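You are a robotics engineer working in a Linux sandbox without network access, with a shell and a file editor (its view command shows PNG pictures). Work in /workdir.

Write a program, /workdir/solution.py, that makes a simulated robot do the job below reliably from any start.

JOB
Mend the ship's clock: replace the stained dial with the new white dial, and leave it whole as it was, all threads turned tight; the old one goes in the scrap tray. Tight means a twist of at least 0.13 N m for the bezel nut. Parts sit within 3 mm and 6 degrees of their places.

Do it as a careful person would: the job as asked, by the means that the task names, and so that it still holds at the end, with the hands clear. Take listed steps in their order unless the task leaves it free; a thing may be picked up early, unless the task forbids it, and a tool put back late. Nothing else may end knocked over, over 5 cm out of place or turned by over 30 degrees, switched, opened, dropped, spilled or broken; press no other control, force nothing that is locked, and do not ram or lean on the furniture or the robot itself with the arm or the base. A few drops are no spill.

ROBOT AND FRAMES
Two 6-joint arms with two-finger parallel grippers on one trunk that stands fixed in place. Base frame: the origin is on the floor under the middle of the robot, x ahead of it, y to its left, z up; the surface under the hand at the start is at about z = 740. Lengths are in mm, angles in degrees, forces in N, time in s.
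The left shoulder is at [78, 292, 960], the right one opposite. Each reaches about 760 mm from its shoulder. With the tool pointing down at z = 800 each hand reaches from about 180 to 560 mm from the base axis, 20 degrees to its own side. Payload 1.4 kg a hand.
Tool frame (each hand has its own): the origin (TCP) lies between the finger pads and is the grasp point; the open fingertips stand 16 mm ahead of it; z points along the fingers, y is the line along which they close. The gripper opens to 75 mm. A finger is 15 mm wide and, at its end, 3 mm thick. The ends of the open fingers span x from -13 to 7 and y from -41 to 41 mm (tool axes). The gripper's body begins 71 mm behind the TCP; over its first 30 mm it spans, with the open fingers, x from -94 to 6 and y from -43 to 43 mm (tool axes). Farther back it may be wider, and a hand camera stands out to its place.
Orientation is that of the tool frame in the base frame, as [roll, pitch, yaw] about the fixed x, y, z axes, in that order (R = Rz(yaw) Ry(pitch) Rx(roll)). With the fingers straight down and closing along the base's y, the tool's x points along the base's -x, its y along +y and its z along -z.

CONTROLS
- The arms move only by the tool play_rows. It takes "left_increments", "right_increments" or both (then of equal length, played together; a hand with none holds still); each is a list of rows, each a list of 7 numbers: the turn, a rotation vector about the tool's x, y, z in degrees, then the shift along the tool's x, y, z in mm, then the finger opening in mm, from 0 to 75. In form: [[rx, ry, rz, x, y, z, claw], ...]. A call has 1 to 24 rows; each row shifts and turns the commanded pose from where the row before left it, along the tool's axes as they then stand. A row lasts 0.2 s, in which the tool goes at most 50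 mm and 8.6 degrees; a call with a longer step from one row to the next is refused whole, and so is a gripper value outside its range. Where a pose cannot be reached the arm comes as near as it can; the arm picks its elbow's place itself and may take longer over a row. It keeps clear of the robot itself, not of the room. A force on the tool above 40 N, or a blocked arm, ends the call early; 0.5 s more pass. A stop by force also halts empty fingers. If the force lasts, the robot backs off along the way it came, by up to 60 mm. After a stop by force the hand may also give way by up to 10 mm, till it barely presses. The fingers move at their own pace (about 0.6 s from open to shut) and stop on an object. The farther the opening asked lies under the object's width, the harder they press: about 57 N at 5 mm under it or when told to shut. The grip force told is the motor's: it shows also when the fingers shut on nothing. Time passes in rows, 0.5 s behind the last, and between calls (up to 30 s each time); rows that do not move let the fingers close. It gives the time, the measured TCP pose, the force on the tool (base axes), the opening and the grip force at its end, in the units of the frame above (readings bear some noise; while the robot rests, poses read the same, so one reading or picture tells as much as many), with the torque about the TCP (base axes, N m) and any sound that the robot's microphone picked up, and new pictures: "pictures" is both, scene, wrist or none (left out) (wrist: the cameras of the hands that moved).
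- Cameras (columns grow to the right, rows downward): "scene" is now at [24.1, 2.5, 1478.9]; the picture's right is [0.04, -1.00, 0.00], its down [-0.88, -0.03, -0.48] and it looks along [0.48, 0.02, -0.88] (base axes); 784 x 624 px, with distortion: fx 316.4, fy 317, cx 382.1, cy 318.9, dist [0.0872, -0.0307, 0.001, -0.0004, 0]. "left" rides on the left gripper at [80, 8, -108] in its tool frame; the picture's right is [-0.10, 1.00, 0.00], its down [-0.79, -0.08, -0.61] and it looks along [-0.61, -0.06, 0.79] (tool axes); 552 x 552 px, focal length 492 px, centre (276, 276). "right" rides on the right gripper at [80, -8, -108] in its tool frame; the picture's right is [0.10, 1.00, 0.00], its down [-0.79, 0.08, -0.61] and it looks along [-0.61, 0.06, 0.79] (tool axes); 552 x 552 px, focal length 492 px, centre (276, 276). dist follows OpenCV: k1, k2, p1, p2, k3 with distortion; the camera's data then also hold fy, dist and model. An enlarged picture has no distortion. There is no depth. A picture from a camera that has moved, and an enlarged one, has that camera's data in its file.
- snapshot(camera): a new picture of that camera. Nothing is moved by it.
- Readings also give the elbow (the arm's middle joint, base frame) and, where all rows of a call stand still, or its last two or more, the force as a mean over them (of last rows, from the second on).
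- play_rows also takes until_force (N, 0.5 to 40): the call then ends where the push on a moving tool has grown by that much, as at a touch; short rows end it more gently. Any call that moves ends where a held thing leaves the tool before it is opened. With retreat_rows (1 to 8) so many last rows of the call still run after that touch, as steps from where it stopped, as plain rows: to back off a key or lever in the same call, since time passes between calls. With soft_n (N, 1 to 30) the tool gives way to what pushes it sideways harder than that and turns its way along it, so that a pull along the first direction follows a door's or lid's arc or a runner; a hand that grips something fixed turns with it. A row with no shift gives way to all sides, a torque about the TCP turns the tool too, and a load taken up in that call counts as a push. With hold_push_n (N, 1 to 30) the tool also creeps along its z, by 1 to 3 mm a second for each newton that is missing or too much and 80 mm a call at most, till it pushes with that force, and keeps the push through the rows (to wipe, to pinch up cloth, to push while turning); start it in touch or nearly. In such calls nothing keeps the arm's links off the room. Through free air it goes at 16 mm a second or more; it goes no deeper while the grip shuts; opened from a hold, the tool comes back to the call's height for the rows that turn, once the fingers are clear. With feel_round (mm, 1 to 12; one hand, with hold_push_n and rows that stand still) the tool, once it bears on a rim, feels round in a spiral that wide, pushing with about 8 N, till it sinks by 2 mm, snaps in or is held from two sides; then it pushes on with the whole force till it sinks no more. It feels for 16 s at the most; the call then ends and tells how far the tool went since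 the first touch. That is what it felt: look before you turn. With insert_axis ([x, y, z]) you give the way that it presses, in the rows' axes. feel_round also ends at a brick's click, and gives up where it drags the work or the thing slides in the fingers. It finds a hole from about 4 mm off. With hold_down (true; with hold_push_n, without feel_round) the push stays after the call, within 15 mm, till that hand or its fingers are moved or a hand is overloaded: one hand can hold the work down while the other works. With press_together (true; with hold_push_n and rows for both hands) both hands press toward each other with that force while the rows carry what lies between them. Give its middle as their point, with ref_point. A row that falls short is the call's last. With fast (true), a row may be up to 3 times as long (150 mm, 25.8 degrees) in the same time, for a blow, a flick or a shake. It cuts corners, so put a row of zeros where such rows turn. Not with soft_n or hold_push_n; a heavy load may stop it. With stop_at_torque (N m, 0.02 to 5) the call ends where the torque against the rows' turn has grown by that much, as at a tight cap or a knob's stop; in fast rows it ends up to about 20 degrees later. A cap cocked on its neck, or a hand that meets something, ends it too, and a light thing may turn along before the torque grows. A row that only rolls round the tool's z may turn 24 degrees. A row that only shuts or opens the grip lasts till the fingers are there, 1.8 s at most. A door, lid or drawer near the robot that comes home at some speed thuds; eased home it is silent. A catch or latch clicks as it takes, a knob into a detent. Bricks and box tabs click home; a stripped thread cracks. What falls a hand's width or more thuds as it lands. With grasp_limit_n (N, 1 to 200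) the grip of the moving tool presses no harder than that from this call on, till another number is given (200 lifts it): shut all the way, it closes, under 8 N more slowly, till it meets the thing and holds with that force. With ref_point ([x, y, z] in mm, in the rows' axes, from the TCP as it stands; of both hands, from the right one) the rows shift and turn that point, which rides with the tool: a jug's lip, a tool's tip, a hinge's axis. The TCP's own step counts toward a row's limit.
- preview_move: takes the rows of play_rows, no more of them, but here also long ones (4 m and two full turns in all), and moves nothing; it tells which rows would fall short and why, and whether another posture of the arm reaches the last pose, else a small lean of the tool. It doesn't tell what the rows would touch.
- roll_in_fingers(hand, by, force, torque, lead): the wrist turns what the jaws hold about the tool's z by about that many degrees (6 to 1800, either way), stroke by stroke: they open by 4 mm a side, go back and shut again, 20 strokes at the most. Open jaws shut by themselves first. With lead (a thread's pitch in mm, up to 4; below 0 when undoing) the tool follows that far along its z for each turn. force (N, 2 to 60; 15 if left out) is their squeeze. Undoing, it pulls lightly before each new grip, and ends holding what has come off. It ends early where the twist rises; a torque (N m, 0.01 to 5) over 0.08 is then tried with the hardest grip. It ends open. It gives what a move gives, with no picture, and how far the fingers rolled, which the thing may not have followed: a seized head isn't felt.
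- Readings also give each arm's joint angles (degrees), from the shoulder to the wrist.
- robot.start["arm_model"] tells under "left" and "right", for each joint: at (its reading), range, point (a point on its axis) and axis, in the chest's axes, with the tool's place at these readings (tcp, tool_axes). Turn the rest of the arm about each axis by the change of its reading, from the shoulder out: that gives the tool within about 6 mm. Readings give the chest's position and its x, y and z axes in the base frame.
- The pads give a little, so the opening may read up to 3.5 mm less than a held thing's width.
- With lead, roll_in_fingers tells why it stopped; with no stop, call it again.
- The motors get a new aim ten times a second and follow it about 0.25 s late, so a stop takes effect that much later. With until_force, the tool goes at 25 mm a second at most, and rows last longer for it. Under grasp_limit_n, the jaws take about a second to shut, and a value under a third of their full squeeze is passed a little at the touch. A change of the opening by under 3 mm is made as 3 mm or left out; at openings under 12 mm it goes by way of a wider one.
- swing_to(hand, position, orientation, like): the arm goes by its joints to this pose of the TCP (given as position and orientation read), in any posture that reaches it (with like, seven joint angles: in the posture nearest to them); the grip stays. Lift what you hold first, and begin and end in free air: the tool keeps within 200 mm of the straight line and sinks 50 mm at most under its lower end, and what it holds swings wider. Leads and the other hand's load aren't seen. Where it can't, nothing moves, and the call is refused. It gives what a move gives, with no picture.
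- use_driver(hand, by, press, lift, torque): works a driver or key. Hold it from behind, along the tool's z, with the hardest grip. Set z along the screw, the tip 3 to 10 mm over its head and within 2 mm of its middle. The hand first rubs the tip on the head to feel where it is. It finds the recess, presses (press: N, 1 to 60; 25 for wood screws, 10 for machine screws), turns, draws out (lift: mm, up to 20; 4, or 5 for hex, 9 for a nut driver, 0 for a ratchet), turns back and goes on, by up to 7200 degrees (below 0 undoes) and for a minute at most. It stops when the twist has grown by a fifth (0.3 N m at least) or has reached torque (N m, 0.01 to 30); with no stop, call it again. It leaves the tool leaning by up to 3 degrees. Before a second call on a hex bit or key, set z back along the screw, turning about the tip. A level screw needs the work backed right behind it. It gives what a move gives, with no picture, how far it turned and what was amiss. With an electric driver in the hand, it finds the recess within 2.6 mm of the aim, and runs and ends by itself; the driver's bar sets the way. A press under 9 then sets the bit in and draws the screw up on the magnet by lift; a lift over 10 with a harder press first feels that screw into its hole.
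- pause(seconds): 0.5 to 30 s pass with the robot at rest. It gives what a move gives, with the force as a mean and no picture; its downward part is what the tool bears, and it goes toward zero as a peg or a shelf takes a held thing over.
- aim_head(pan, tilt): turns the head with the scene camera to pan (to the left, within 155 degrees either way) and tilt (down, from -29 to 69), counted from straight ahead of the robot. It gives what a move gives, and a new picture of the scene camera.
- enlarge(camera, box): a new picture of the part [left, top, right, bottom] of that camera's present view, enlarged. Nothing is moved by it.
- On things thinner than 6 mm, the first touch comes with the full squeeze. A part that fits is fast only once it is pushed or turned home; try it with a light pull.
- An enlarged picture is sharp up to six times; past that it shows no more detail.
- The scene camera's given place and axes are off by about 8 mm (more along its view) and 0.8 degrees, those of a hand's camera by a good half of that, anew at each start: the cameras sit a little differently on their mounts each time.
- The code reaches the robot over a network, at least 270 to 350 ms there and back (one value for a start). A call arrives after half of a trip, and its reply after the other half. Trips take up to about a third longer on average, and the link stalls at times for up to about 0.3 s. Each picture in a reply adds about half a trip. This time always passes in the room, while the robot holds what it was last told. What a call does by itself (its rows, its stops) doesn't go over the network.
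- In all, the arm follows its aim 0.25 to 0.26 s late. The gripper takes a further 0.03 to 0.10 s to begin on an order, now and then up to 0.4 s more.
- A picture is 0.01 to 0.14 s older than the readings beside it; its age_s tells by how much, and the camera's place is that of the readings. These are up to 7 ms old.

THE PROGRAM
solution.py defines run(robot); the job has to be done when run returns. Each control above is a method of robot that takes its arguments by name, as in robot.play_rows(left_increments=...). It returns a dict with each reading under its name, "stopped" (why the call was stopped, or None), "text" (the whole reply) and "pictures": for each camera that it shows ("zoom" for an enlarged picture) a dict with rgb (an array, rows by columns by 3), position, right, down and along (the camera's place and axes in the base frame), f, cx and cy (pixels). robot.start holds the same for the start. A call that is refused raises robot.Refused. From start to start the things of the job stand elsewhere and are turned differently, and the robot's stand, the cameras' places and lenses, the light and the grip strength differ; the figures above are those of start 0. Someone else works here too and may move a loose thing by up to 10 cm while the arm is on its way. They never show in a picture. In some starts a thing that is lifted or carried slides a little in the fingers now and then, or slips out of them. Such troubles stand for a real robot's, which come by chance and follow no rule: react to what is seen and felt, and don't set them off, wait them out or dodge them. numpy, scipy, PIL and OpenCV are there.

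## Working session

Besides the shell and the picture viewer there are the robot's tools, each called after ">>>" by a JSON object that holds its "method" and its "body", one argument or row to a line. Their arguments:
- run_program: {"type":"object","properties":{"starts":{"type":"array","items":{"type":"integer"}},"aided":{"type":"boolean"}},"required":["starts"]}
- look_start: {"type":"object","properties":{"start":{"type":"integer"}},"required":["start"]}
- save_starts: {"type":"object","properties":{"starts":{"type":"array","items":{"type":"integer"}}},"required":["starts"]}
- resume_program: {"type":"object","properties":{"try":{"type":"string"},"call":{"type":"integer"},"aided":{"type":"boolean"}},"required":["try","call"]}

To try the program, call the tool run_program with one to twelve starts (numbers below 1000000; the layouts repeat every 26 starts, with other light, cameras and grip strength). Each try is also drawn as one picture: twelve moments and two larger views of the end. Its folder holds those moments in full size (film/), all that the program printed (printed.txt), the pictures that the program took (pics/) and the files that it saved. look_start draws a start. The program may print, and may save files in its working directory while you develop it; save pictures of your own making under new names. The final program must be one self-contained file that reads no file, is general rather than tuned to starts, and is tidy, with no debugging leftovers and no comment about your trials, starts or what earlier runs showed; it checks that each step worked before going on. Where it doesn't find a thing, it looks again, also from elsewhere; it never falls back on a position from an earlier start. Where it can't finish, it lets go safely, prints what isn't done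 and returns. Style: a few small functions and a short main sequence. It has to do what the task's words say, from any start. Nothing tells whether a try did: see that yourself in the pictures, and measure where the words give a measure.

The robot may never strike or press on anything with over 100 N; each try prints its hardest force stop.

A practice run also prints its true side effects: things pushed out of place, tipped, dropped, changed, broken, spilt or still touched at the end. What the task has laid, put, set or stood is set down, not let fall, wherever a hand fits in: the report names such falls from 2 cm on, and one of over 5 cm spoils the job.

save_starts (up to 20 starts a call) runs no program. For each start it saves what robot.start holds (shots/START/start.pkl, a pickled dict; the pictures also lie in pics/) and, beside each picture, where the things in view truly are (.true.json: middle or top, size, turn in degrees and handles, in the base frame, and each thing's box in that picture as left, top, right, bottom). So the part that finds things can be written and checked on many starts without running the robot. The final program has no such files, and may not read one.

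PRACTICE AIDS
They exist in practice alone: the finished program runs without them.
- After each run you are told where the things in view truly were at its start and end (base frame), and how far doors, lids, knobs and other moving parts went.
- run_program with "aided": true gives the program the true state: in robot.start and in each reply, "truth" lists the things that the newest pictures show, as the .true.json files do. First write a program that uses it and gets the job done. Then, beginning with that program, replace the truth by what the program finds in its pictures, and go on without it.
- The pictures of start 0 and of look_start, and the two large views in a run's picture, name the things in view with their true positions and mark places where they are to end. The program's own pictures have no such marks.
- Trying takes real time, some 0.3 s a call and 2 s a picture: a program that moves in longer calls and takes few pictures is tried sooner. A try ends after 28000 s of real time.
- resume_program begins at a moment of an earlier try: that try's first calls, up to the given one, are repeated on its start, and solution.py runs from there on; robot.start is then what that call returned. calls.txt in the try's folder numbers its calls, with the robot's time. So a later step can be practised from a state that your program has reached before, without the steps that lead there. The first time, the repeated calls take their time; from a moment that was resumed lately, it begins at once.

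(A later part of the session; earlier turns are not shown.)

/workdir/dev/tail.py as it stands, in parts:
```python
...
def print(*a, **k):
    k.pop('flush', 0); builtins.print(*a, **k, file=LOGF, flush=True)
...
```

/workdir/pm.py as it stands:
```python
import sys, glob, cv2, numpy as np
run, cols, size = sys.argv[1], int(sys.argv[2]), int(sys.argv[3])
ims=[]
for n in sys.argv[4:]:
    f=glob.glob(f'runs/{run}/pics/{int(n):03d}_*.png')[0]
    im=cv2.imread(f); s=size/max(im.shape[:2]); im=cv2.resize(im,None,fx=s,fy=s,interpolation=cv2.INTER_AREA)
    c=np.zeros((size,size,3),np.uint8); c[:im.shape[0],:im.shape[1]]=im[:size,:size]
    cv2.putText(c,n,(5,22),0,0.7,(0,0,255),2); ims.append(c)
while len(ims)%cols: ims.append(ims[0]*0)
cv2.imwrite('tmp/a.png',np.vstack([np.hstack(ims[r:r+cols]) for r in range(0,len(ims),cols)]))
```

>>> {"method": "run_program", "body": {
  "starts": [178,179,180,181,182,183,184,185,186,187,188,189]
}}

```text
start 178: the program ran to its end; ended at 2771 s after 1127 calls; force stops 0; side effects: none; picture: runs/047_start178/film.png
truly, at the start (base frame, mm): clock case middle [370.0, 48.0, 783.0], turned -74.0 degrees; white dial middle [432.0, 277.0, 745.0], turned -8.0 degrees; glazed bezel middle [355.0, 44.0, 800.0], turned -74.0 degrees; hour hand middle [368.0, 57.0, 792.0], turned -74.0 degrees; minute hand middle [376.0, 35.0, 800.0], turned -74.0 degrees; bezel nut middle [415.0, -3.0, 822.0], turned -74.0 degrees; bezel nut middle [382.0, 116.0, 822.0], turned -74.0 degrees; bezel nut middle [296.0, 28.0, 822.0], turned -74.0 degrees; stained dial middle [366.0, 47.0, 789.0], turned -74.0 degrees; scrap tray top [430.0, -182.0, 744.0], turned -90.0 degrees; scrap tray middle [430.0, -182.0, 748.0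], turned -90.0 degrees; ship clock leaflet middle [657.0, 7.0, 873.0], turned -92.0 degrees; red lock knob middle [288.0, 522.0, 746.0], turned -90.0 degrees; steel clamp nut middle [230.0, 522.0, 747.0], turned -90.0 degrees; rest saddle middle [367.0, 524.0, 759.0], turned -90.0 degrees
truly, at the end (base frame, mm): clock case middle [370.0, 47.0, 783.0], turned -74.0 degrees; white dial middle [366.0, 46.0, 789.0], turned -75.0 degrees; glazed bezel middle [282.0, 203.0, 756.0], turned -51.0 degrees; hour hand middle [367.0, 56.0, 792.0], turned -73.0 degrees; minute hand middle [511.0, 237.0, 744.0], turned -29.0 degrees; bezel nut middle [402.0, -69.0, 746.0], turned 97.0 degrees; bezel nut middle [420.0, 183.0, 746.0], turned 110.0 degrees; bezel nut middle [307.0, -68.0, 746.0], turned 96.0 degrees; stained dial middle [433.0, -184.0, 749.0], turned -124.0 degrees; scrap tray top [430.0, -182.0, 744.0], turned -90.0 degrees; red lock knob middle [288.0, 522.0, 746.0], turned -90.0 degrees; steel clamp nut middle [230.0, 522.0, 747.0], turned -90.0 degrees; rest saddle middle [367.0, 524.0, 759.0], turned -90.0 degrees; tailstock middle [458.0, 519.0, 780.0], turned -90.0 degrees; tail runner middle [300.0, 632.0, 766.0], turned -90.0 degrees; scrap tray middle [430.0, -182.0, 748.0], turned -90.0 degrees
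install: stopped in row 6 (left hand): the held thing left the tool; the commanded pose is now the measured one
install: the minute hand does not go home
install: the minute hand does not go home
install: the minute hand does not go home
install: the minute hand does not go home
install: the minute hand does not go home
install: the minute hand does not go home
install: the minute hand does not go home
install has failed for the minute hand. Not done: install (minute hand), install (bezel), screw_on (bezel nut), screw_on (bezel nut), screw_on (bezel nut)

start 179: the program ran to its end; ended at 1415 s after 562 calls; force stops 0; side effects: none; picture: runs/047_start179/film.png
truly, at the start (base frame, mm): clock case middle [353.0, 31.0, 783.0], turned -122.0 degrees; white dial middle [440.0, 262.0, 745.0], turned 176.0 degrees; glazed bezel middle [340.0, 39.0, 800.0], turned -122.0 degrees; hour hand middle [358.0, 39.0, 792.0], turned -122.0 degrees; minute hand middle [347.0, 18.0, 800.0], turned -122.0 degrees; bezel nut middle [346.0, -37.0, 822.0], turned -122.0 degrees; bezel nut middle [411.0, 67.0, 822.0], turned -122.0 degrees; bezel nut middle [288.0, 72.0, 822.0], turned -122.0 degrees; stained dial middle [350.0, 33.0, 789.0], turned -122.0 degrees; scrap tray top [480.0, -182.0, 744.0], turned -90.0 degrees; scrap tray middle [480.0, -182.0, 748.0], turned -90.0 degrees; ship clock leaflet middle [708.0, 44.0, 873.0], turned -87.0 degrees; red lock knob middle [338.0, 522.0, 746.0], turned -90.0 degrees
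truly, at the end (base frame, mm): clock case middle [353.0, 31.0, 783.0], turned -122.0 degrees; white dial middle [350.0, 33.0, 789.0], turned -122.0 degrees; glazed bezel middle [340.0, 39.0, 800.0], turned -123.0 degrees; hour hand middle [357.0, 38.0, 792.0], turned -123.0 degrees; minute hand middle [347.0, 17.0, 800.0], turned -121.0 degrees; bezel nut middle [345.0, -37.0, 822.0], turned -55.0 degrees; bezel nut middle [411.0, 67.0, 822.0], turned 60.0 degrees; bezel nut middle [288.0, 72.0, 822.0], turned 50.0 degrees; stained dial middle [481.0, -184.0, 749.0], turned -146.0 degrees; scrap tray top [480.0, -182.0, 744.0], turned -90.0 degrees; steel clamp nut middle [280.0, 522.0, 747.0], turned -90.0 degrees; red lock knob middle [338.0, 522.0, 746.0], turned -90.0 degrees; rest saddle middle [416.0, 524.0, 759.0], turned -90.0 degrees; tail runner middle [350.0, 632.0, 766.0], turned -90.0 degrees; tailstock middle [508.0, 519.0, 780.0], turned -90.0 degrees; scrap tray middle [480.0, -182.0, 748.0], turned -90.0 degrees
The clock is mended.

start 180: the program ran to its end; ended at 1428 s after 550 calls; force stops 0; side effects: none; picture: runs/047_start180/film.png
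truly, at the start (base frame, mm): clock case middle [351.0, 113.0, 783.0], turned -103.0 degrees; white dial middle [275.0, 307.0, 745.0], turned 41.0 degrees; glazed bezel middle [336.0, 116.0, 800.0], turned -103.0 degrees; hour hand middle [353.0, 121.0, 792.0], turned -103.0 degrees; minute hand middle [350.0, 98.0, 800.0], turned -103.0 degrees; bezel nut middle [367.0, 46.0, 822.0], turned -103.0 degrees; bezel nut middle [394.0, 166.0, 822.0], turned -103.0 degrees; bezel nut middle [276.0, 129.0, 822.0], turned -103.0 degrees; stained dial middle [348.0, 114.0, 789.0], turned -103.0 degrees; scrap tray top [574.0, 34.0, 744.0], turned -45.0 degrees; ship clock leaflet middle [486.0, 423.0, 873.0], turned -34.0 degrees; scrap tray middle [574.0, 34.0, 748.0], turned -45.0 degrees
truly, at the end (base frame, mm): clock case middle [351.0, 113.0, 783.0], turned -102.0 degrees; white dial middle [347.0, 114.0, 789.0], turned -102.0 degrees; glazed bezel middle [336.0, 117.0, 800.0], turned -102.0 degrees; hour hand middle [353.0, 122.0, 792.0], turned -103.0 degrees; minute hand middle [350.0, 99.0, 800.0], turned -101.0 degrees; bezel nut middle [367.0, 47.0, 822.0], turned -8.0 degrees; bezel nut middle [393.0, 167.0, 822.0], turned 82.0 degrees; bezel nut middle [276.0, 130.0, 822.0], turned 55.0 degrees; stained dial middle [570.0, 41.0, 749.0], turned -84.0 degrees; scrap tray top [574.0, 34.0, 744.0], turned -45.0 degrees; ship clock leaflet middle [486.0, 423.0, 873.0], turned -34.0 degrees; tailstock middle [98.0, 549.0, 780.0], turned -45.0 degrees; rest saddle middle [30.0, 488.0, 759.0], turned -45.0 degrees
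The clock is mended.

start 181: the program ran to its end; ended at 2411 s after 1047 calls; force stops 0; side effects: none; picture: runs/047_start181/film.png
truly, at the start (base frame, mm): clock case middle [381.0, -36.0, 783.0], turned -85.0 degrees; white dial middle [423.0, 150.0, 745.0], turned 89.0 degrees; glazed bezel middle [366.0, -38.0, 800.0], turned -85.0 degrees; hour hand middle [381.0, -28.0, 792.0], turned -85.0 degrees; minute hand middle [385.0, -51.0, 800.0], turned -85.0 degrees; bezel nut middle [417.0, -95.0, 822.0], turned -85.0 degrees; bezel nut middle [406.0, 28.0, 822.0], turned -85.0 degrees; bezel nut middle [305.0, -43.0, 822.0], turned -85.0 degrees; stained dial middle [378.0, -37.0, 789.0], turned -85.0 degrees; scrap tray top [430.0, -282.0, 744.0], turned -90.0 degrees; scrap tray middle [430.0, -282.0, 748.0], turned -90.0 degrees; ship clock leaflet middle [630.0, 35.0, 873.0], turned -96.0 degrees; red lock knob middle [288.0, 422.0, 746.0], turned -90.0 degrees; rest saddle middle [367.0, 424.0, 759.0], turned -90.0 degrees; steel clamp nut middle [230.0, 422.0, 747.0], turned -90.0 degrees; tailstock middle [458.0, 419.0, 780.0], turned -90.0 degrees
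truly, at the end (base frame, mm): clock case middle [381.0, -37.0, 783.0], turned -85.0 degrees; white dial middle [378.0, -37.0, 789.0], turned -85.0 degrees; glazed bezel middle [366.0, -38.0, 800.0], turned -86.0 degrees; hour hand middle [381.0, -29.0, 792.0], turned -87.0 degrees; minute hand middle [384.0, -51.0, 800.0], turned -85.0 degrees; bezel nut middle [416.0, -96.0, 822.0], turned 30.0 degrees; bezel nut middle [406.0, 27.0, 822.0], turned 132.0 degrees; bezel nut middle [305.0, -44.0, 822.0], turned -137.0 degrees; stained dial middle [422.0, -288.0, 749.0], turned -128.0 degrees; scrap tray top [431.0, -282.0, 744.0], turned -90.0 degrees; red lock knob middle [288.0, 422.0, 746.0], turned -90.0 degrees; steel clamp nut middle [230.0, 422.0, 747.0], turned -90.0 degrees; rest saddle middle [367.0, 424.0, 759.0], turned -90.0 degrees; tail runner middle [300.0, 532.0, 766.0], turned -90.0 degrees; tailstock middle [458.0, 419.0, 780.0], turned -90.0 degrees; scrap tray middle [431.0, -282.0, 748.0], turned -90.0 degrees
install: the hour hand does not sit right
install: the hour hand does not sit right
install: the hour hand does not sit right
install: the hour hand does not sit right
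screw_on: the bezel nut does not sit right
screw_on: the bezel nut is not in its place
The clock is mended.

start 182: the program ran to its end; ended at 1807 s after 705 calls; force stops 0; side effects: none; picture: runs/047_start182/film.png
truly, at the start (base frame, mm): clock case middle [380.0, 77.0, 783.0], turned -106.0 degrees; white dial middle [629.0, 258.0, 745.0], turned -102.0 degrees; glazed bezel middle [365.0, 82.0, 800.0], turned -106.0 degrees; hour hand middle [382.0, 86.0, 792.0], turned -106.0 degrees; minute hand middle [377.0, 63.0, 800.0], turned -106.0 degrees; bezel nut middle [391.0, 10.0, 822.0], turned -106.0 degrees; bezel nut middle [426.0, 128.0, 822.0], turned -106.0 degrees; bezel nut middle [306.0, 99.0, 822.0], turned -106.0 degrees; stained dial middle [376.0, 78.0, 789.0], turned -106.0 degrees; scrap tray top [480.0, -232.0, 744.0], turned -90.0 degrees; scrap tray middle [480.0, -232.0, 748.0], turned -90.0 degrees; steel clamp nut middle [280.0, 472.0, 747.0], turned -90.0 degrees; red lock knob middle [338.0, 472.0, 746.0], turned -90.0 degrees; rest saddle middle [416.0, 474.0, 759.0], turned -90.0 degrees
truly, at the end (base frame, mm): clock case middle [380.0, 77.0, 783.0], turned -106.0 degrees; white dial middle [376.0, 78.0, 789.0], turned -106.0 degrees; glazed bezel middle [365.0, 81.0, 800.0], turned -105.0 degrees; hour hand middle [382.0, 85.0, 792.0], turned -107.0 degrees; minute hand middle [378.0, 62.0, 800.0], turned -106.0 degrees; bezel nut middle [392.0, 10.0, 822.0], turned 113.0 degrees; bezel nut middle [425.0, 128.0, 822.0], turned 57.0 degrees; bezel nut middle [306.0, 98.0, 822.0], turned 49.0 degrees; stained dial middle [488.0, -231.0, 749.0], turned 167.0 degrees; scrap tray top [480.0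, -232.0, 744.0], turned -90.0 degrees; steel clamp nut middle [280.0, 472.0, 747.0], turned -90.0 degrees; red lock knob middle [338.0, 472.0, 746.0], turned -90.0 degrees; rest saddle middle [416.0, 474.0, 759.0], turned -90.0 degrees; tail runner middle [350.0, 582.0, 766.0], turned -90.0 degrees; scrap tray middle [480.0, -232.0, 748.0], turned -90.0 degrees; tailstock middle [508.0, 469.0, 780.0], turned -90.0 degrees
scrap: stopped in row 9 (right hand): the held thing left the tool; the commanded pose is now the measured one
install: the white dial does not sit right
screw_on: the bezel nut is not in its place
The clock is mended.

start 183: the program ran to its end; ended at 2741 s after 1043 calls; force stops 0; side effects: none; picture: runs/047_start183/film.png
truly, at the start (base frame, mm): clock case middle [487.0, 65.0, 783.0], turned -110.0 degrees; white dial middle [491.0, 292.0, 745.0], turned -86.0 degrees; glazed bezel middle [472.0, 70.0, 800.0], turned -110.0 degrees; hour hand middle [490.0, 73.0, 792.0], turned -110.0 degrees; minute hand middle [484.0, 51.0, 800.0], turned -110.0 degrees; bezel nut middle [494.0, -3.0, 822.0], turned -110.0 degrees; bezel nut middle [536.0, 113.0, 822.0], turned -110.0 degrees; bezel nut middle [415.0, 91.0, 822.0], turned -110.0 degrees; stained dial middle [483.0, 66.0, 789.0], turned -110.0 degrees; scrap tray top [419.0, -141.0, 744.0], turned -83.0 degrees; scrap tray middle [419.0, -141.0, 748.0], turned -83.0 degrees; red lock knob middle [338.0, 472.0, 746.0], turned -90.0 degrees; steel clamp nut middle [280.0, 472.0, 747.0], turned -90.0 degrees; rest saddle middle [417.0, 474.0, 759.0], turned -90.0 degrees; tailstock middle [508.0, 469.0, 780.0], turned -90.0 degrees; ship clock leaflet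 middle [710.0, 39.0, 873.0], turned -89.0 degrees
truly, at the end (base frame, mm): clock case middle [486.0, 66.0, 783.0], turned -108.0 degrees; white dial middle [483.0, 67.0, 789.0], turned -108.0 degrees; glazed bezel middle [471.0, 70.0, 800.0], turned -108.0 degrees; hour hand middle [489.0, 74.0, 792.0], turned -108.0 degrees; minute hand middle [484.0, 52.0, 800.0], turned -108.0 degrees; bezel nut middle [496.0, -2.0, 822.0], turned -86.0 degrees; bezel nut middle [534.0, 115.0, 822.0], turned 74.0 degrees; bezel nut middle [414.0, 90.0, 822.0], turned 68.0 degrees; stained dial middle [424.0, -145.0, 749.0], turned -123.0 degrees; scrap tray top [419.0, -141.0, 744.0], turned -83.0 degrees; steel clamp nut middle [280.0, 472.0, 747.0], turned -90.0 degrees; red lock knob middle [338.0, 472.0, 746.0], turned -90.0 degrees; rest saddle middle [417.0, 474.0, 759.0], turned -90.0 degrees; tail runner middle [350.0, 582.0, 766.0], turned -90.0 degrees; tailstock middle [508.0, 469.0, 780.0], turned -90.0 degrees; scrap tray middle [419.0, -141.0, 748.0], turned -83.0 degrees
take_off: the bezel does not come up
scrap: stopped in row 7 (left hand): the held thing left the tool; the commanded pose is now the measured one
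scrap: the clock is not in its place
install: the minute hand does not sit right
install: the fingers have missed the minute hand
install: the fingers have missed the minute hand
install: the fingers have missed the minute hand
install: the fingers have missed the minute hand
screw_on: the bezel nut does not sit right
screw_on: the fingers do not get down beside the bezel nut
The clock is mended.

start 184: the program ran to its end; ended at 1754 s after 658 calls; force stops 0; side effects: none; picture: runs/047_start184/film.png
truly, at the start (base frame, mm): clock case middle [390.0, 77.0, 783.0], turned -51.0 degrees; white dial middle [293.0, 304.0, 745.0], turned 162.0 degrees; glazed bezel middle [378.0, 67.0, 800.0], turned -51.0 degrees; hour hand middle [385.0, 83.0, 792.0], turned -51.0 degrees; minute hand middle [401.0, 67.0, 800.0], turned -51.0 degrees; bezel nut middle [452.0, 48.0, 822.0], turned -51.0 degrees; bezel nut middle [374.0, 143.0, 822.0], turned -51.0 degrees; bezel nut middle [331.0, 28.0, 822.0], turned -51.0 degrees; stained dial middle [387.0, 74.0, 789.0], turned -51.0 degrees; scrap tray top [430.0, -182.0, 744.0], turned -90.0 degrees; scrap tray middle [430.0, -182.0, 748.0], turned -90.0 degrees; rest saddle middle [367.0, 524.0, 759.0], turned -90.0 degrees; red lock knob middle [288.0, 522.0, 746.0], turned -90.0 degrees; tailstock middle [458.0, 519.0, 780.0], turned -90.0 degrees; ship clock leaflet middle [663.0, 86.0, 873.0], turned -103.0 degrees
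truly, at the end (base frame, mm): clock case middle [390.0, 76.0, 783.0], turned -50.0 degrees; white dial middle [387.0, 74.0, 789.0], turned -50.0 degrees; glazed bezel middle [379.0, 67.0, 800.0], turned -51.0 degrees; hour hand middle [385.0, 83.0, 792.0], turned -51.0 degrees; minute hand middle [402.0, 67.0, 800.0], turned -47.0 degrees; bezel nut middle [453.0, 48.0, 822.0], turned 115.0 degrees; bezel nut middle [374.0, 143.0, 822.0], turned 128.0 degrees; bezel nut middle [332.0, 27.0, 822.0], turned 100.0 degrees; stained dial middle [438.0, -177.0, 749.0], turned -39.0 degrees; scrap tray top [430.0, -182.0, 744.0], turned -90.0 degrees; red lock knob middle [288.0, 522.0, 746.0], turned -90.0 degrees; steel clamp nut middle [230.0, 522.0, 747.0], turned -90.0 degrees; rest saddle middle [367.0, 524.0, 759.0], turned -90.0 degrees; tailstock middle [458.0, 519.0, 780.0], turned -90.0 degrees; tail runner middle [300.0, 632.0, 766.0], turned -90.0 degrees; scrap tray middle [430.0, -182.0, 748.0], turned -90.0 degrees
screw_on: the bezel nut does not go home
The clock is mended.

start 185: the program ran to its end; ended at 1797 s after 722 calls; force stops 0; side effects: none; picture: runs/047_start185/film.png
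truly, at the start (base frame, mm): clock case middle [390.0, 44.0, 783.0], turned -43.0 degrees; white dial middle [395.0, 244.0, 745.0], turned 92.0 degrees; glazed bezel middle [380.0, 33.0, 800.0], turned -43.0 degrees; hour hand middle [384.0, 50.0, 792.0], turned -43.0 degrees; minute hand middle [402.0, 36.0, 800.0], turned -43.0 degrees; bezel nut middle [456.0, 24.0, 822.0], turned -43.0 degrees; bezel nut middle [366.0, 108.0, 822.0], turned -43.0 degrees; bezel nut middle [338.0, -12.0, 822.0], turned -43.0 degrees; stained dial middle [388.0, 41.0, 789.0], turned -43.0 degrees; scrap tray top [530.0, -182.0, 744.0], turned -90.0 degrees; scrap tray middle [530.0, -182.0, 748.0], turned -90.0 degrees; steel clamp nut middle [330.0, 522.0, 747.0], turned -90.0 degrees; red lock knob middle [388.0, 522.0, 746.0], turned -90.0 degrees
truly, at the end (base frame, mm): clock case middle [390.0, 45.0, 783.0], turned -42.0 degrees; white dial middle [388.0, 42.0, 789.0], turned -42.0 degrees; glazed bezel middle [381.0, 34.0, 800.0], turned -42.0 degrees; hour hand middle [384.0, 51.0, 792.0], turned -42.0 degrees; minute hand middle [403.0, 37.0, 800.0], turned -41.0 degrees; bezel nut middle [456.0, 26.0, 822.0], turned 9.0 degrees; bezel nut middle [364.0, 108.0, 822.0], turned 121.0 degrees; bezel nut middle [339.0, -12.0, 822.0], turned 114.0 degrees; stained dial middle [541.0, -180.0, 749.0], turned -88.0 degrees; scrap tray top [530.0, -182.0, 744.0], turned -90.0 degrees; steel clamp nut middle [330.0, 522.0, 747.0], turned -90.0 degrees; rest saddle middle [467.0, 524.0, 759.0], turned -90.0 degrees; scrap tray middle [530.0, -182.0, 748.0], turned -90.0 degrees; tailstock middle [558.0, 519.0, 780.0], turned -90.0 degrees
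screw_on: the bezel nut does not go home
The clock is mended.

start 186: the program ran to its end; ended at 1462 s after 554 calls; force stops 0; side effects: none; picture: runs/047_start186/film.png
truly, at the start (base frame, mm): clock case middle [324.0, -9.0, 783.0], turned -130.0 degrees; white dial middle [431.0, 179.0, 745.0], turned -179.0 degrees; glazed bezel middle [313.0, 0.0, 800.0], turned -130.0 degrees; hour hand middle [330.0, -3.0, 792.0], turned -130.0 degrees; minute hand middle [317.0, -22.0, 800.0], turned -130.0 degrees; bezel nut middle [308.0, -76.0, 822.0], turned -130.0 degrees; bezel nut middle [387.0, 18.0, 822.0], turned -130.0 degrees; bezel nut middle [266.0, 40.0, 822.0], turned -130.0 degrees; stained dial middle [322.0, -7.0, 789.0], turned -130.0 degrees; scrap tray top [480.0, -232.0, 744.0], turned -90.0 degrees; scrap tray middle [480.0, -232.0, 748.0], turned -90.0 degrees
truly, at the end (base frame, mm): clock case middle [325.0, -9.0, 783.0], turned -130.0 degrees; white dial middle [322.0, -6.0, 789.0], turned -130.0 degrees; glazed bezel middle [313.0, 1.0, 800.0], turned -130.0 degrees; hour hand middle [331.0, -2.0, 792.0], turned -133.0 degrees; minute hand middle [317.0, -21.0, 800.0], turned -129.0 degrees; bezel nut middle [308.0, -75.0, 822.0], turned -28.0 degrees; bezel nut middle [387.0, 19.0, 822.0], turned 40.0 degrees; bezel nut middle [266.0, 41.0, 822.0], turned 48.0 degrees; stained dial middle [488.0, -234.0, 749.0], turned -154.0 degrees; scrap tray top [480.0, -232.0, 744.0], turned -90.0 degrees; steel clamp nut middle [280.0, 472.0, 747.0], turned -90.0 degrees; red lock knob middle [338.0, 472.0, 746.0], turned -90.0 degrees; rest saddle middle [417.0, 474.0, 759.0], turned -90.0 degrees; tail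 runner middle [350.0, 582.0, 766.0], turned -90.0 degrees; tailstock middle [508.0, 469.0, 780.0], turned -90.0 degrees; scrap tray middle [480.0, -232.0, 748.0], turned -90.0 degrees
The clock is mended.

start 187: the program ran to its end; ended at 1435 s after 548 calls; force stops 0; side effects: none; picture: runs/047_start187/film.png
truly, at the start (base frame, mm): clock case middle [368.0, -29.0, 783.0], turned -115.0 degrees; white dial middle [368.0, 195.0, 745.0], turned 9.0 degrees; glazed bezel middle [354.0, -22.0, 800.0], turned -115.0 degrees; hour hand middle [371.0, -21.0, 792.0], turned -115.0 degrees; minute hand middle [364.0, -43.0, 800.0], turned -115.0 degrees; bezel nut middle [369.0, -97.0, 822.0], turned -115.0 degrees; bezel nut middle [421.0, 15.0, 822.0], turned -115.0 degrees; bezel nut middle [298.0, 3.0, 822.0], turned -115.0 degrees; stained dial middle [365.0, -27.0, 789.0], turned -115.0 degrees; scrap tray top [430.0, -232.0, 744.0], turned -90.0 degrees; scrap tray middle [430.0, -232.0, 748.0], turned -90.0 degrees; ship clock leaflet middle [663.0, 76.0, 873.0], turned -89.0 degrees
truly, at the end (base frame, mm): clock case middle [367.0, -28.0, 783.0], turned -114.0 degrees; white dial middle [364.0, -26.0, 789.0], turned -115.0 degrees; glazed bezel middle [353.0, -21.0, 800.0], turned -115.0 degrees; hour hand middle [371.0, -20.0, 792.0], turned -116.0 degrees; minute hand middle [363.0, -42.0, 800.0], turned -115.0 degrees; bezel nut middle [369.0, -96.0, 822.0], turned -25.0 degrees; bezel nut middle [420.0, 16.0, 822.0], turned 101.0 degrees; bezel nut middle [298.0, 4.0, 822.0], turned 36.0 degrees; stained dial middle [432.0, -234.0, 749.0], turned -141.0 degrees; scrap tray top [430.0, -232.0, 744.0], turned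 -90.0 degrees; red lock knob middle [288.0, 472.0, 746.0], turned -90.0 degrees; steel clamp nut middle [230.0, 472.0, 747.0], turned -90.0 degrees; rest saddle middle [367.0, 474.0, 759.0], turned -90.0 degrees; tail runner middle [300.0, 582.0, 766.0], turned -90.0 degrees; tailstock middle [458.0, 469.0, 780.0], turned -90.0 degrees; scrap tray middle [430.0, -232.0, 748.0], turned -90.0 degrees
The clock is mended.

start 188: the program ran to its end; ended at 2187 s after 919 calls; force stops 0; side effects: none; picture: runs/047_start188/film.png
truly, at the start (base frame, mm): clock case middle [273.0, 100.0, 783.0], turned -96.0 degrees; white dial middle [399.0, -74.0, 745.0], turned 17.0 degrees; glazed bezel middle [258.0, 102.0, 800.0], turned -96.0 degrees; hour hand middle [274.0, 109.0, 792.0], turned -96.0 degrees; minute hand middle [273.0, 86.0, 800.0], turned -96.0 degrees; bezel nut middle [296.0, 36.0, 822.0], turned -96.0 degrees; bezel nut middle [309.0, 158.0, 822.0], turned -96.0 degrees; bezel nut middle [197.0, 109.0, 822.0], turned -96.0 degrees; stained dial middle [269.0, 101.0, 789.0], turned -96.0 degrees; scrap tray top [430.0, -232.0, 744.0], turned -90.0 degrees; red lock knob middle [288.0, 472.0, 746.0], turned -90.0 degrees; rest saddle middle [367.0, 474.0, 759.0], turned -90.0 degrees; scrap tray middle [430.0, -232.0, 748.0], turned -90.0 degrees; steel clamp nut middle [230.0, 472.0, 747.0], turned -90.0 degrees; tailstock middle [458.0, 469.0, 780.0], turned -90.0 degrees; tail runner middle [300.0, 582.0, 766.0], turned -90.0 degrees
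truly, at the end (base frame, mm): clock case middle [271.0, 100.0, 783.0], turned -95.0 degrees; white dial middle [268.0, 100.0, 789.0], turned -95.0 degrees; glazed bezel middle [256.0, 101.0, 800.0], turned -95.0 degrees; hour hand middle [272.0, 108.0, 792.0], turned -97.0 degrees; minute hand middle [272.0, 85.0, 800.0], turned -94.0 degrees; bezel nut middle [296.0, 36.0, 822.0], turned 22.0 degrees; bezel nut middle [306.0, 158.0, 822.0], turned 64.0 degrees; bezel nut middle [195.0, 106.0, 822.0], turned -9.0 degrees; stained dial middle [436.0, -232.0, 749.0], turned -140.0 degrees; scrap tray top [430.0, -232.0, 744.0], turned -90.0 degrees; red lock knob middle [288.0, 472.0, 746.0], turned -90.0 degrees; steel clamp nut middle [230.0, 472.0, 747.0], turned -90.0 degrees; rest saddle middle [367.0, 474.0, 759.0], turned -90.0 degrees; tail runner middle [300.0, 582.0, 766.0], turned -90.0 degrees; tailstock middle [458.0, 469.0, 780.0], turned -90.0 degrees; scrap tray middle [430.0, -232.0, 748.0], turned -90.0 degrees
install: the hour hand does not go home
install: the hour hand does not go home
install: the hour hand does not sit right
The clock is mended.

start 189: the program ran to its end; ended at 1419 s after 551 calls; force stops 0; side effects: none; picture: runs/047_start189/film.png
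truly, at the start (base frame, mm): clock case middle [362.0, -40.0, 783.0], turned -114.0 degrees; white dial middle [446.0, 158.0, 745.0], turned -66.0 degrees; glazed bezel middle [348.0, -33.0, 800.0], turned -114.0 degrees; hour hand middle [365.0, -32.0, 792.0], turned -114.0 degrees; minute hand middle [358.0, -54.0, 800.0], turned -114.0 degrees; bezel nut middle [364.0, -108.0, 822.0], turned -114.0 degrees; bezel nut middle [414.0, 4.0, 822.0], turned -114.0 degrees; bezel nut middle [292.0, -8.0, 822.0], turned -114.0 degrees; stained dial middle [358.0, -38.0, 789.0], turned -114.0 degrees; scrap tray top [430.0, -232.0, 744.0], turned -90.0 degrees; scrap tray middle [430.0, -232.0, 748.0], turned -90.0 degrees; ship clock leaflet middle [648.0, 69.0, 873.0], turned -87.0 degrees
truly, at the end (base frame, mm): clock case middle [362.0, -39.0, 783.0], turned -113.0 degrees; white dial middle [358.0, -37.0, 789.0], turned -114.0 degrees; glazed bezel middle [348.0, -32.0, 800.0], turned -114.0 degrees; hour hand middle [365.0, -31.0, 792.0], turned -114.0 degrees; minute hand middle [358.0, -53.0, 800.0], turned -113.0 degrees; bezel nut middle [365.0, -107.0, 822.0], turned -40.0 degrees; bezel nut middle [414.0, 6.0, 822.0], turned 12.0 degrees; bezel nut middle [291.0, -8.0, 822.0], turned 161.0 degrees; stained dial middle [428.0, -230.0, 749.0], turned -148.0 degrees; scrap tray top [430.0, -232.0, 744.0], turned -90.0 degrees; red lock knob middle [288.0, 472.0, 746.0], turned -90.0 degrees; steel clamp nut middle [230.0, 472.0, 747.0], turned -90.0 degrees; rest saddle middle [367.0, 474.0, 759.0], turned -90.0 degrees; tail runner middle [300.0, 582.0, 766.0], turned -90.0 degrees; tailstock middle [458.0, 469.0, 780.0], turned -90.0 degrees; scrap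 tray middle [430.0, -232.0, 748.0], turned -90.0 degrees
The clock is mended.
```

```bash
cd /workdir && ls runs/047_start178/pics | grep png | sed 's/.png//' | awk -F_ '$1>385 && $1<560' | tr '\n' ' '; N=$(ls runs/047_start178/pics | grep zoom.png | sed 's/_.*//' | awk '$1>400 && $1<560' | sort -n | awk 'NR%2==0' | head -18); python pm.py 047_start178 6 250 $N; python - <<'E'
import glob,re
for b in ('036','037','040','041','047'):
    n=[sum(1 for _ in open(r+'/calls.txt')) for r in sorted(glob.glob(f'runs/{b}_*'))]
    t=sum(len(re.findall('go home|sit right',open(r+'/printed.txt').read())) for r in glob.glob(f'runs/{b}_*'))
    print(b,sorted(n),'seating troubles',t)
E
```

```text
388_left 389_zoom 392_zoom 394_zoom 400_zoom 402_zoom 403_left 406_zoom 407_left 409_zoom 410_left 412_zoom 413_left 416_zoom 417_left 420_zoom 421_left 425_zoom 426_left 428_zoom 429_left 431_zoom 432_left 434_zoom 435_left 438_zoom 439_left 442_zoom 443_left 447_zoom 448_left 450_zoom 451_left 453_zoom 454_left 456_zoom 457_left 460_zoom 461_left 464_zoom 465_left 468_zoom 469_left 472_zoom 473_left 475_zoom 476_left 478_zoom 479_left 482_zoom 483_left 486_zoom 487_left 496_zoom 498_zoom 500_zoom 506_zoom 508_zoom 509_left 511_zoom 512_left 514_zoom 515_left 517_zoom 518_left 521_zoom 522_left 526_zoom 527_left 530_zoom 531_left 534_zoom 535_left 537_zoom 538_left 540_zoom 541_left 543_zoom 544_left 547_zoom 548_left 552_zoom 553_left 556_zoom 557_left 559_zoom 036 [534, 535, 544, 556, 558, 560, 563, 567, 586, 591, 592, 606] seating troubles 0
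037 [545, 561, 566, 576, 582, 613, 617, 620, 629, 640, 681, 738] seating troubles 6
040 [544, 544, 546, 547, 552, 553, 554, 558, 591, 595, 597, 614] seating troubles 1
041 [558, 558, 571, 578, 590, 595, 601, 610, 629, 634, 691, 820] seating troubles 2
047 [548, 550, 551, 554, 562, 658, 705, 722, 919, 1043, 1047, 1127] seating troubles 20
```

View /workdir/tmp/a.png

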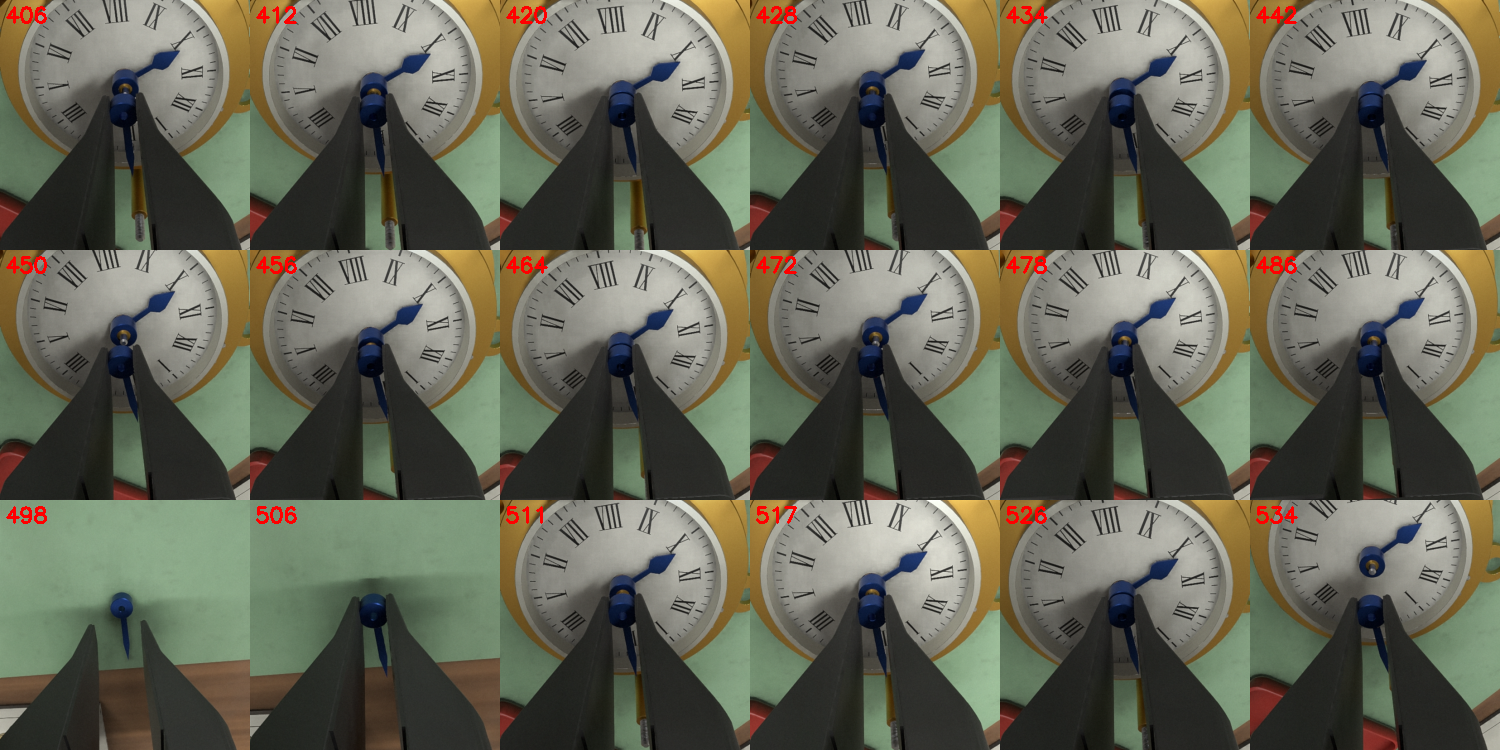

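```bash
cd /workdir && ls && diff src_040/d_arm.py src/d_arm.py; grep -n "in_clock" -A25 src/f_job.py | head -120
```

```text
build.sh
crop.py
dev
ins.py
lay.py
lg.sh
log.txt
mont.py
mt.py
ov.py
pics
pm.py
pull.py
rows.py
runs
shots
solution.py
solution_final_031.py
solution_final_036.py
solution_final_040.py
solution_final_047.py
src
src_020
src_021
src_024
src_025
src_026
src_027
src_028
src_029
src_030
src_031
src_034
src_035
src_036
src_040
src_047
start0
tmp
36c36
<         self.mount = inv(self.read) @ self.lens.camera
---
>         self.mount = self.given_mount = inv(self.read) @ self.lens.camera
85,86c85,89
<         self.read = frame(reply[self.side + '_position'], turn.as_rotvec(degrees=True))
<         q = self.inverse(self.read, np.array(reply[self.side + '_joint angles'])[JOINTS])[0]
---
>         self.note_pose(frame(reply[self.side + '_position'], turn.as_rotvec(degrees=True)),
>                        np.array(reply[self.side + '_joint angles'])[JOINTS])
> 
>     def note_pose(self, read, like):
>         self.read, q = read, self.inverse(read, like)[0]
248a252
>         self.note_pose(view.camera @ inv(self.given_mount), self.q)  # the arm may have crept on since its last move
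259c263
<         given = inv(view.camera) @ self.read
---
>         given = inv(self.given_mount)
313:    def in_clock(self, part):
314-        """Look for a part at its home; tells whether it is there."""
315-        arm = self.handiest(self.clock)[0]
316-        self.meet(arm, (3, 3))
317-        arm.travel(arm.aloft(tips_at(apply(self.clock @ part.home, (0, 0, 0)), arm.outward(self.clock[:, 3]), 5)))
318-        self.watch(arm)
319-        return self.gauge(arm, part) is not None
320-
321-    def search(self, part):
322-        """Look for a thing at its home, where it last was, on the clock, where the scene camera sees something, and round about.
323-
324-        Other edges can pass for a fallen part, so a weak fit of one counts only if there is no better.
325-        """
326-        last = part.pose = self.pose(part)
327-        off, best = norm((last - self.clock)[:2, 3]), (0, last, part.astray)
328:        if off < 85 and self.in_clock(part):
329-            return True
330-        round_about = [frame((*polar(radius, a), 0)) @ last for radius in (80, 150) for a in range(0, 360, 4800 // radius)]
331-        for place in chain([last], [self.clock] * bool(off < 130), self.strays(part, last), round_about):
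332-            quality = self.visit(part, place)
333-            if quality > 0.66 * part.astray:
334-                return True
335-            best = max(best, (quality, part.pose, part.astray), key=lambda find: find[0])
336-        quality, part.pose, part.astray = best
337-        return quality > 0
338-
339-    def seek(self, part):
340-        if not self.search(part):
341-            raise Trouble(f'the {part.name} is lost')
342-
343-    # ------------------------------------------------------------ planning
344-
345-    def obstacles(self, part):
346-        others = [other.shape.placed(self.pose(other)) for other in (*self.parts, self.tray) if other is not part]
347-        return sum(others, CASE.placed(self.clock))
348-
349-    def allows(self, arm, part, tool, spare):
350-        """Whether the arm can bring its hand to this pose from above, with something to spare."""
351-        points = apply(tool, hand_points(part.opening))
352-        return (not self.obstacles(part).holds(points, 1.5 + spare / 4).any() and not self.table.hit_by(points)
353-                and min(arm.room(tool), arm.room(up(part.rise + 20) @ tool)) > max(1, spare))
```

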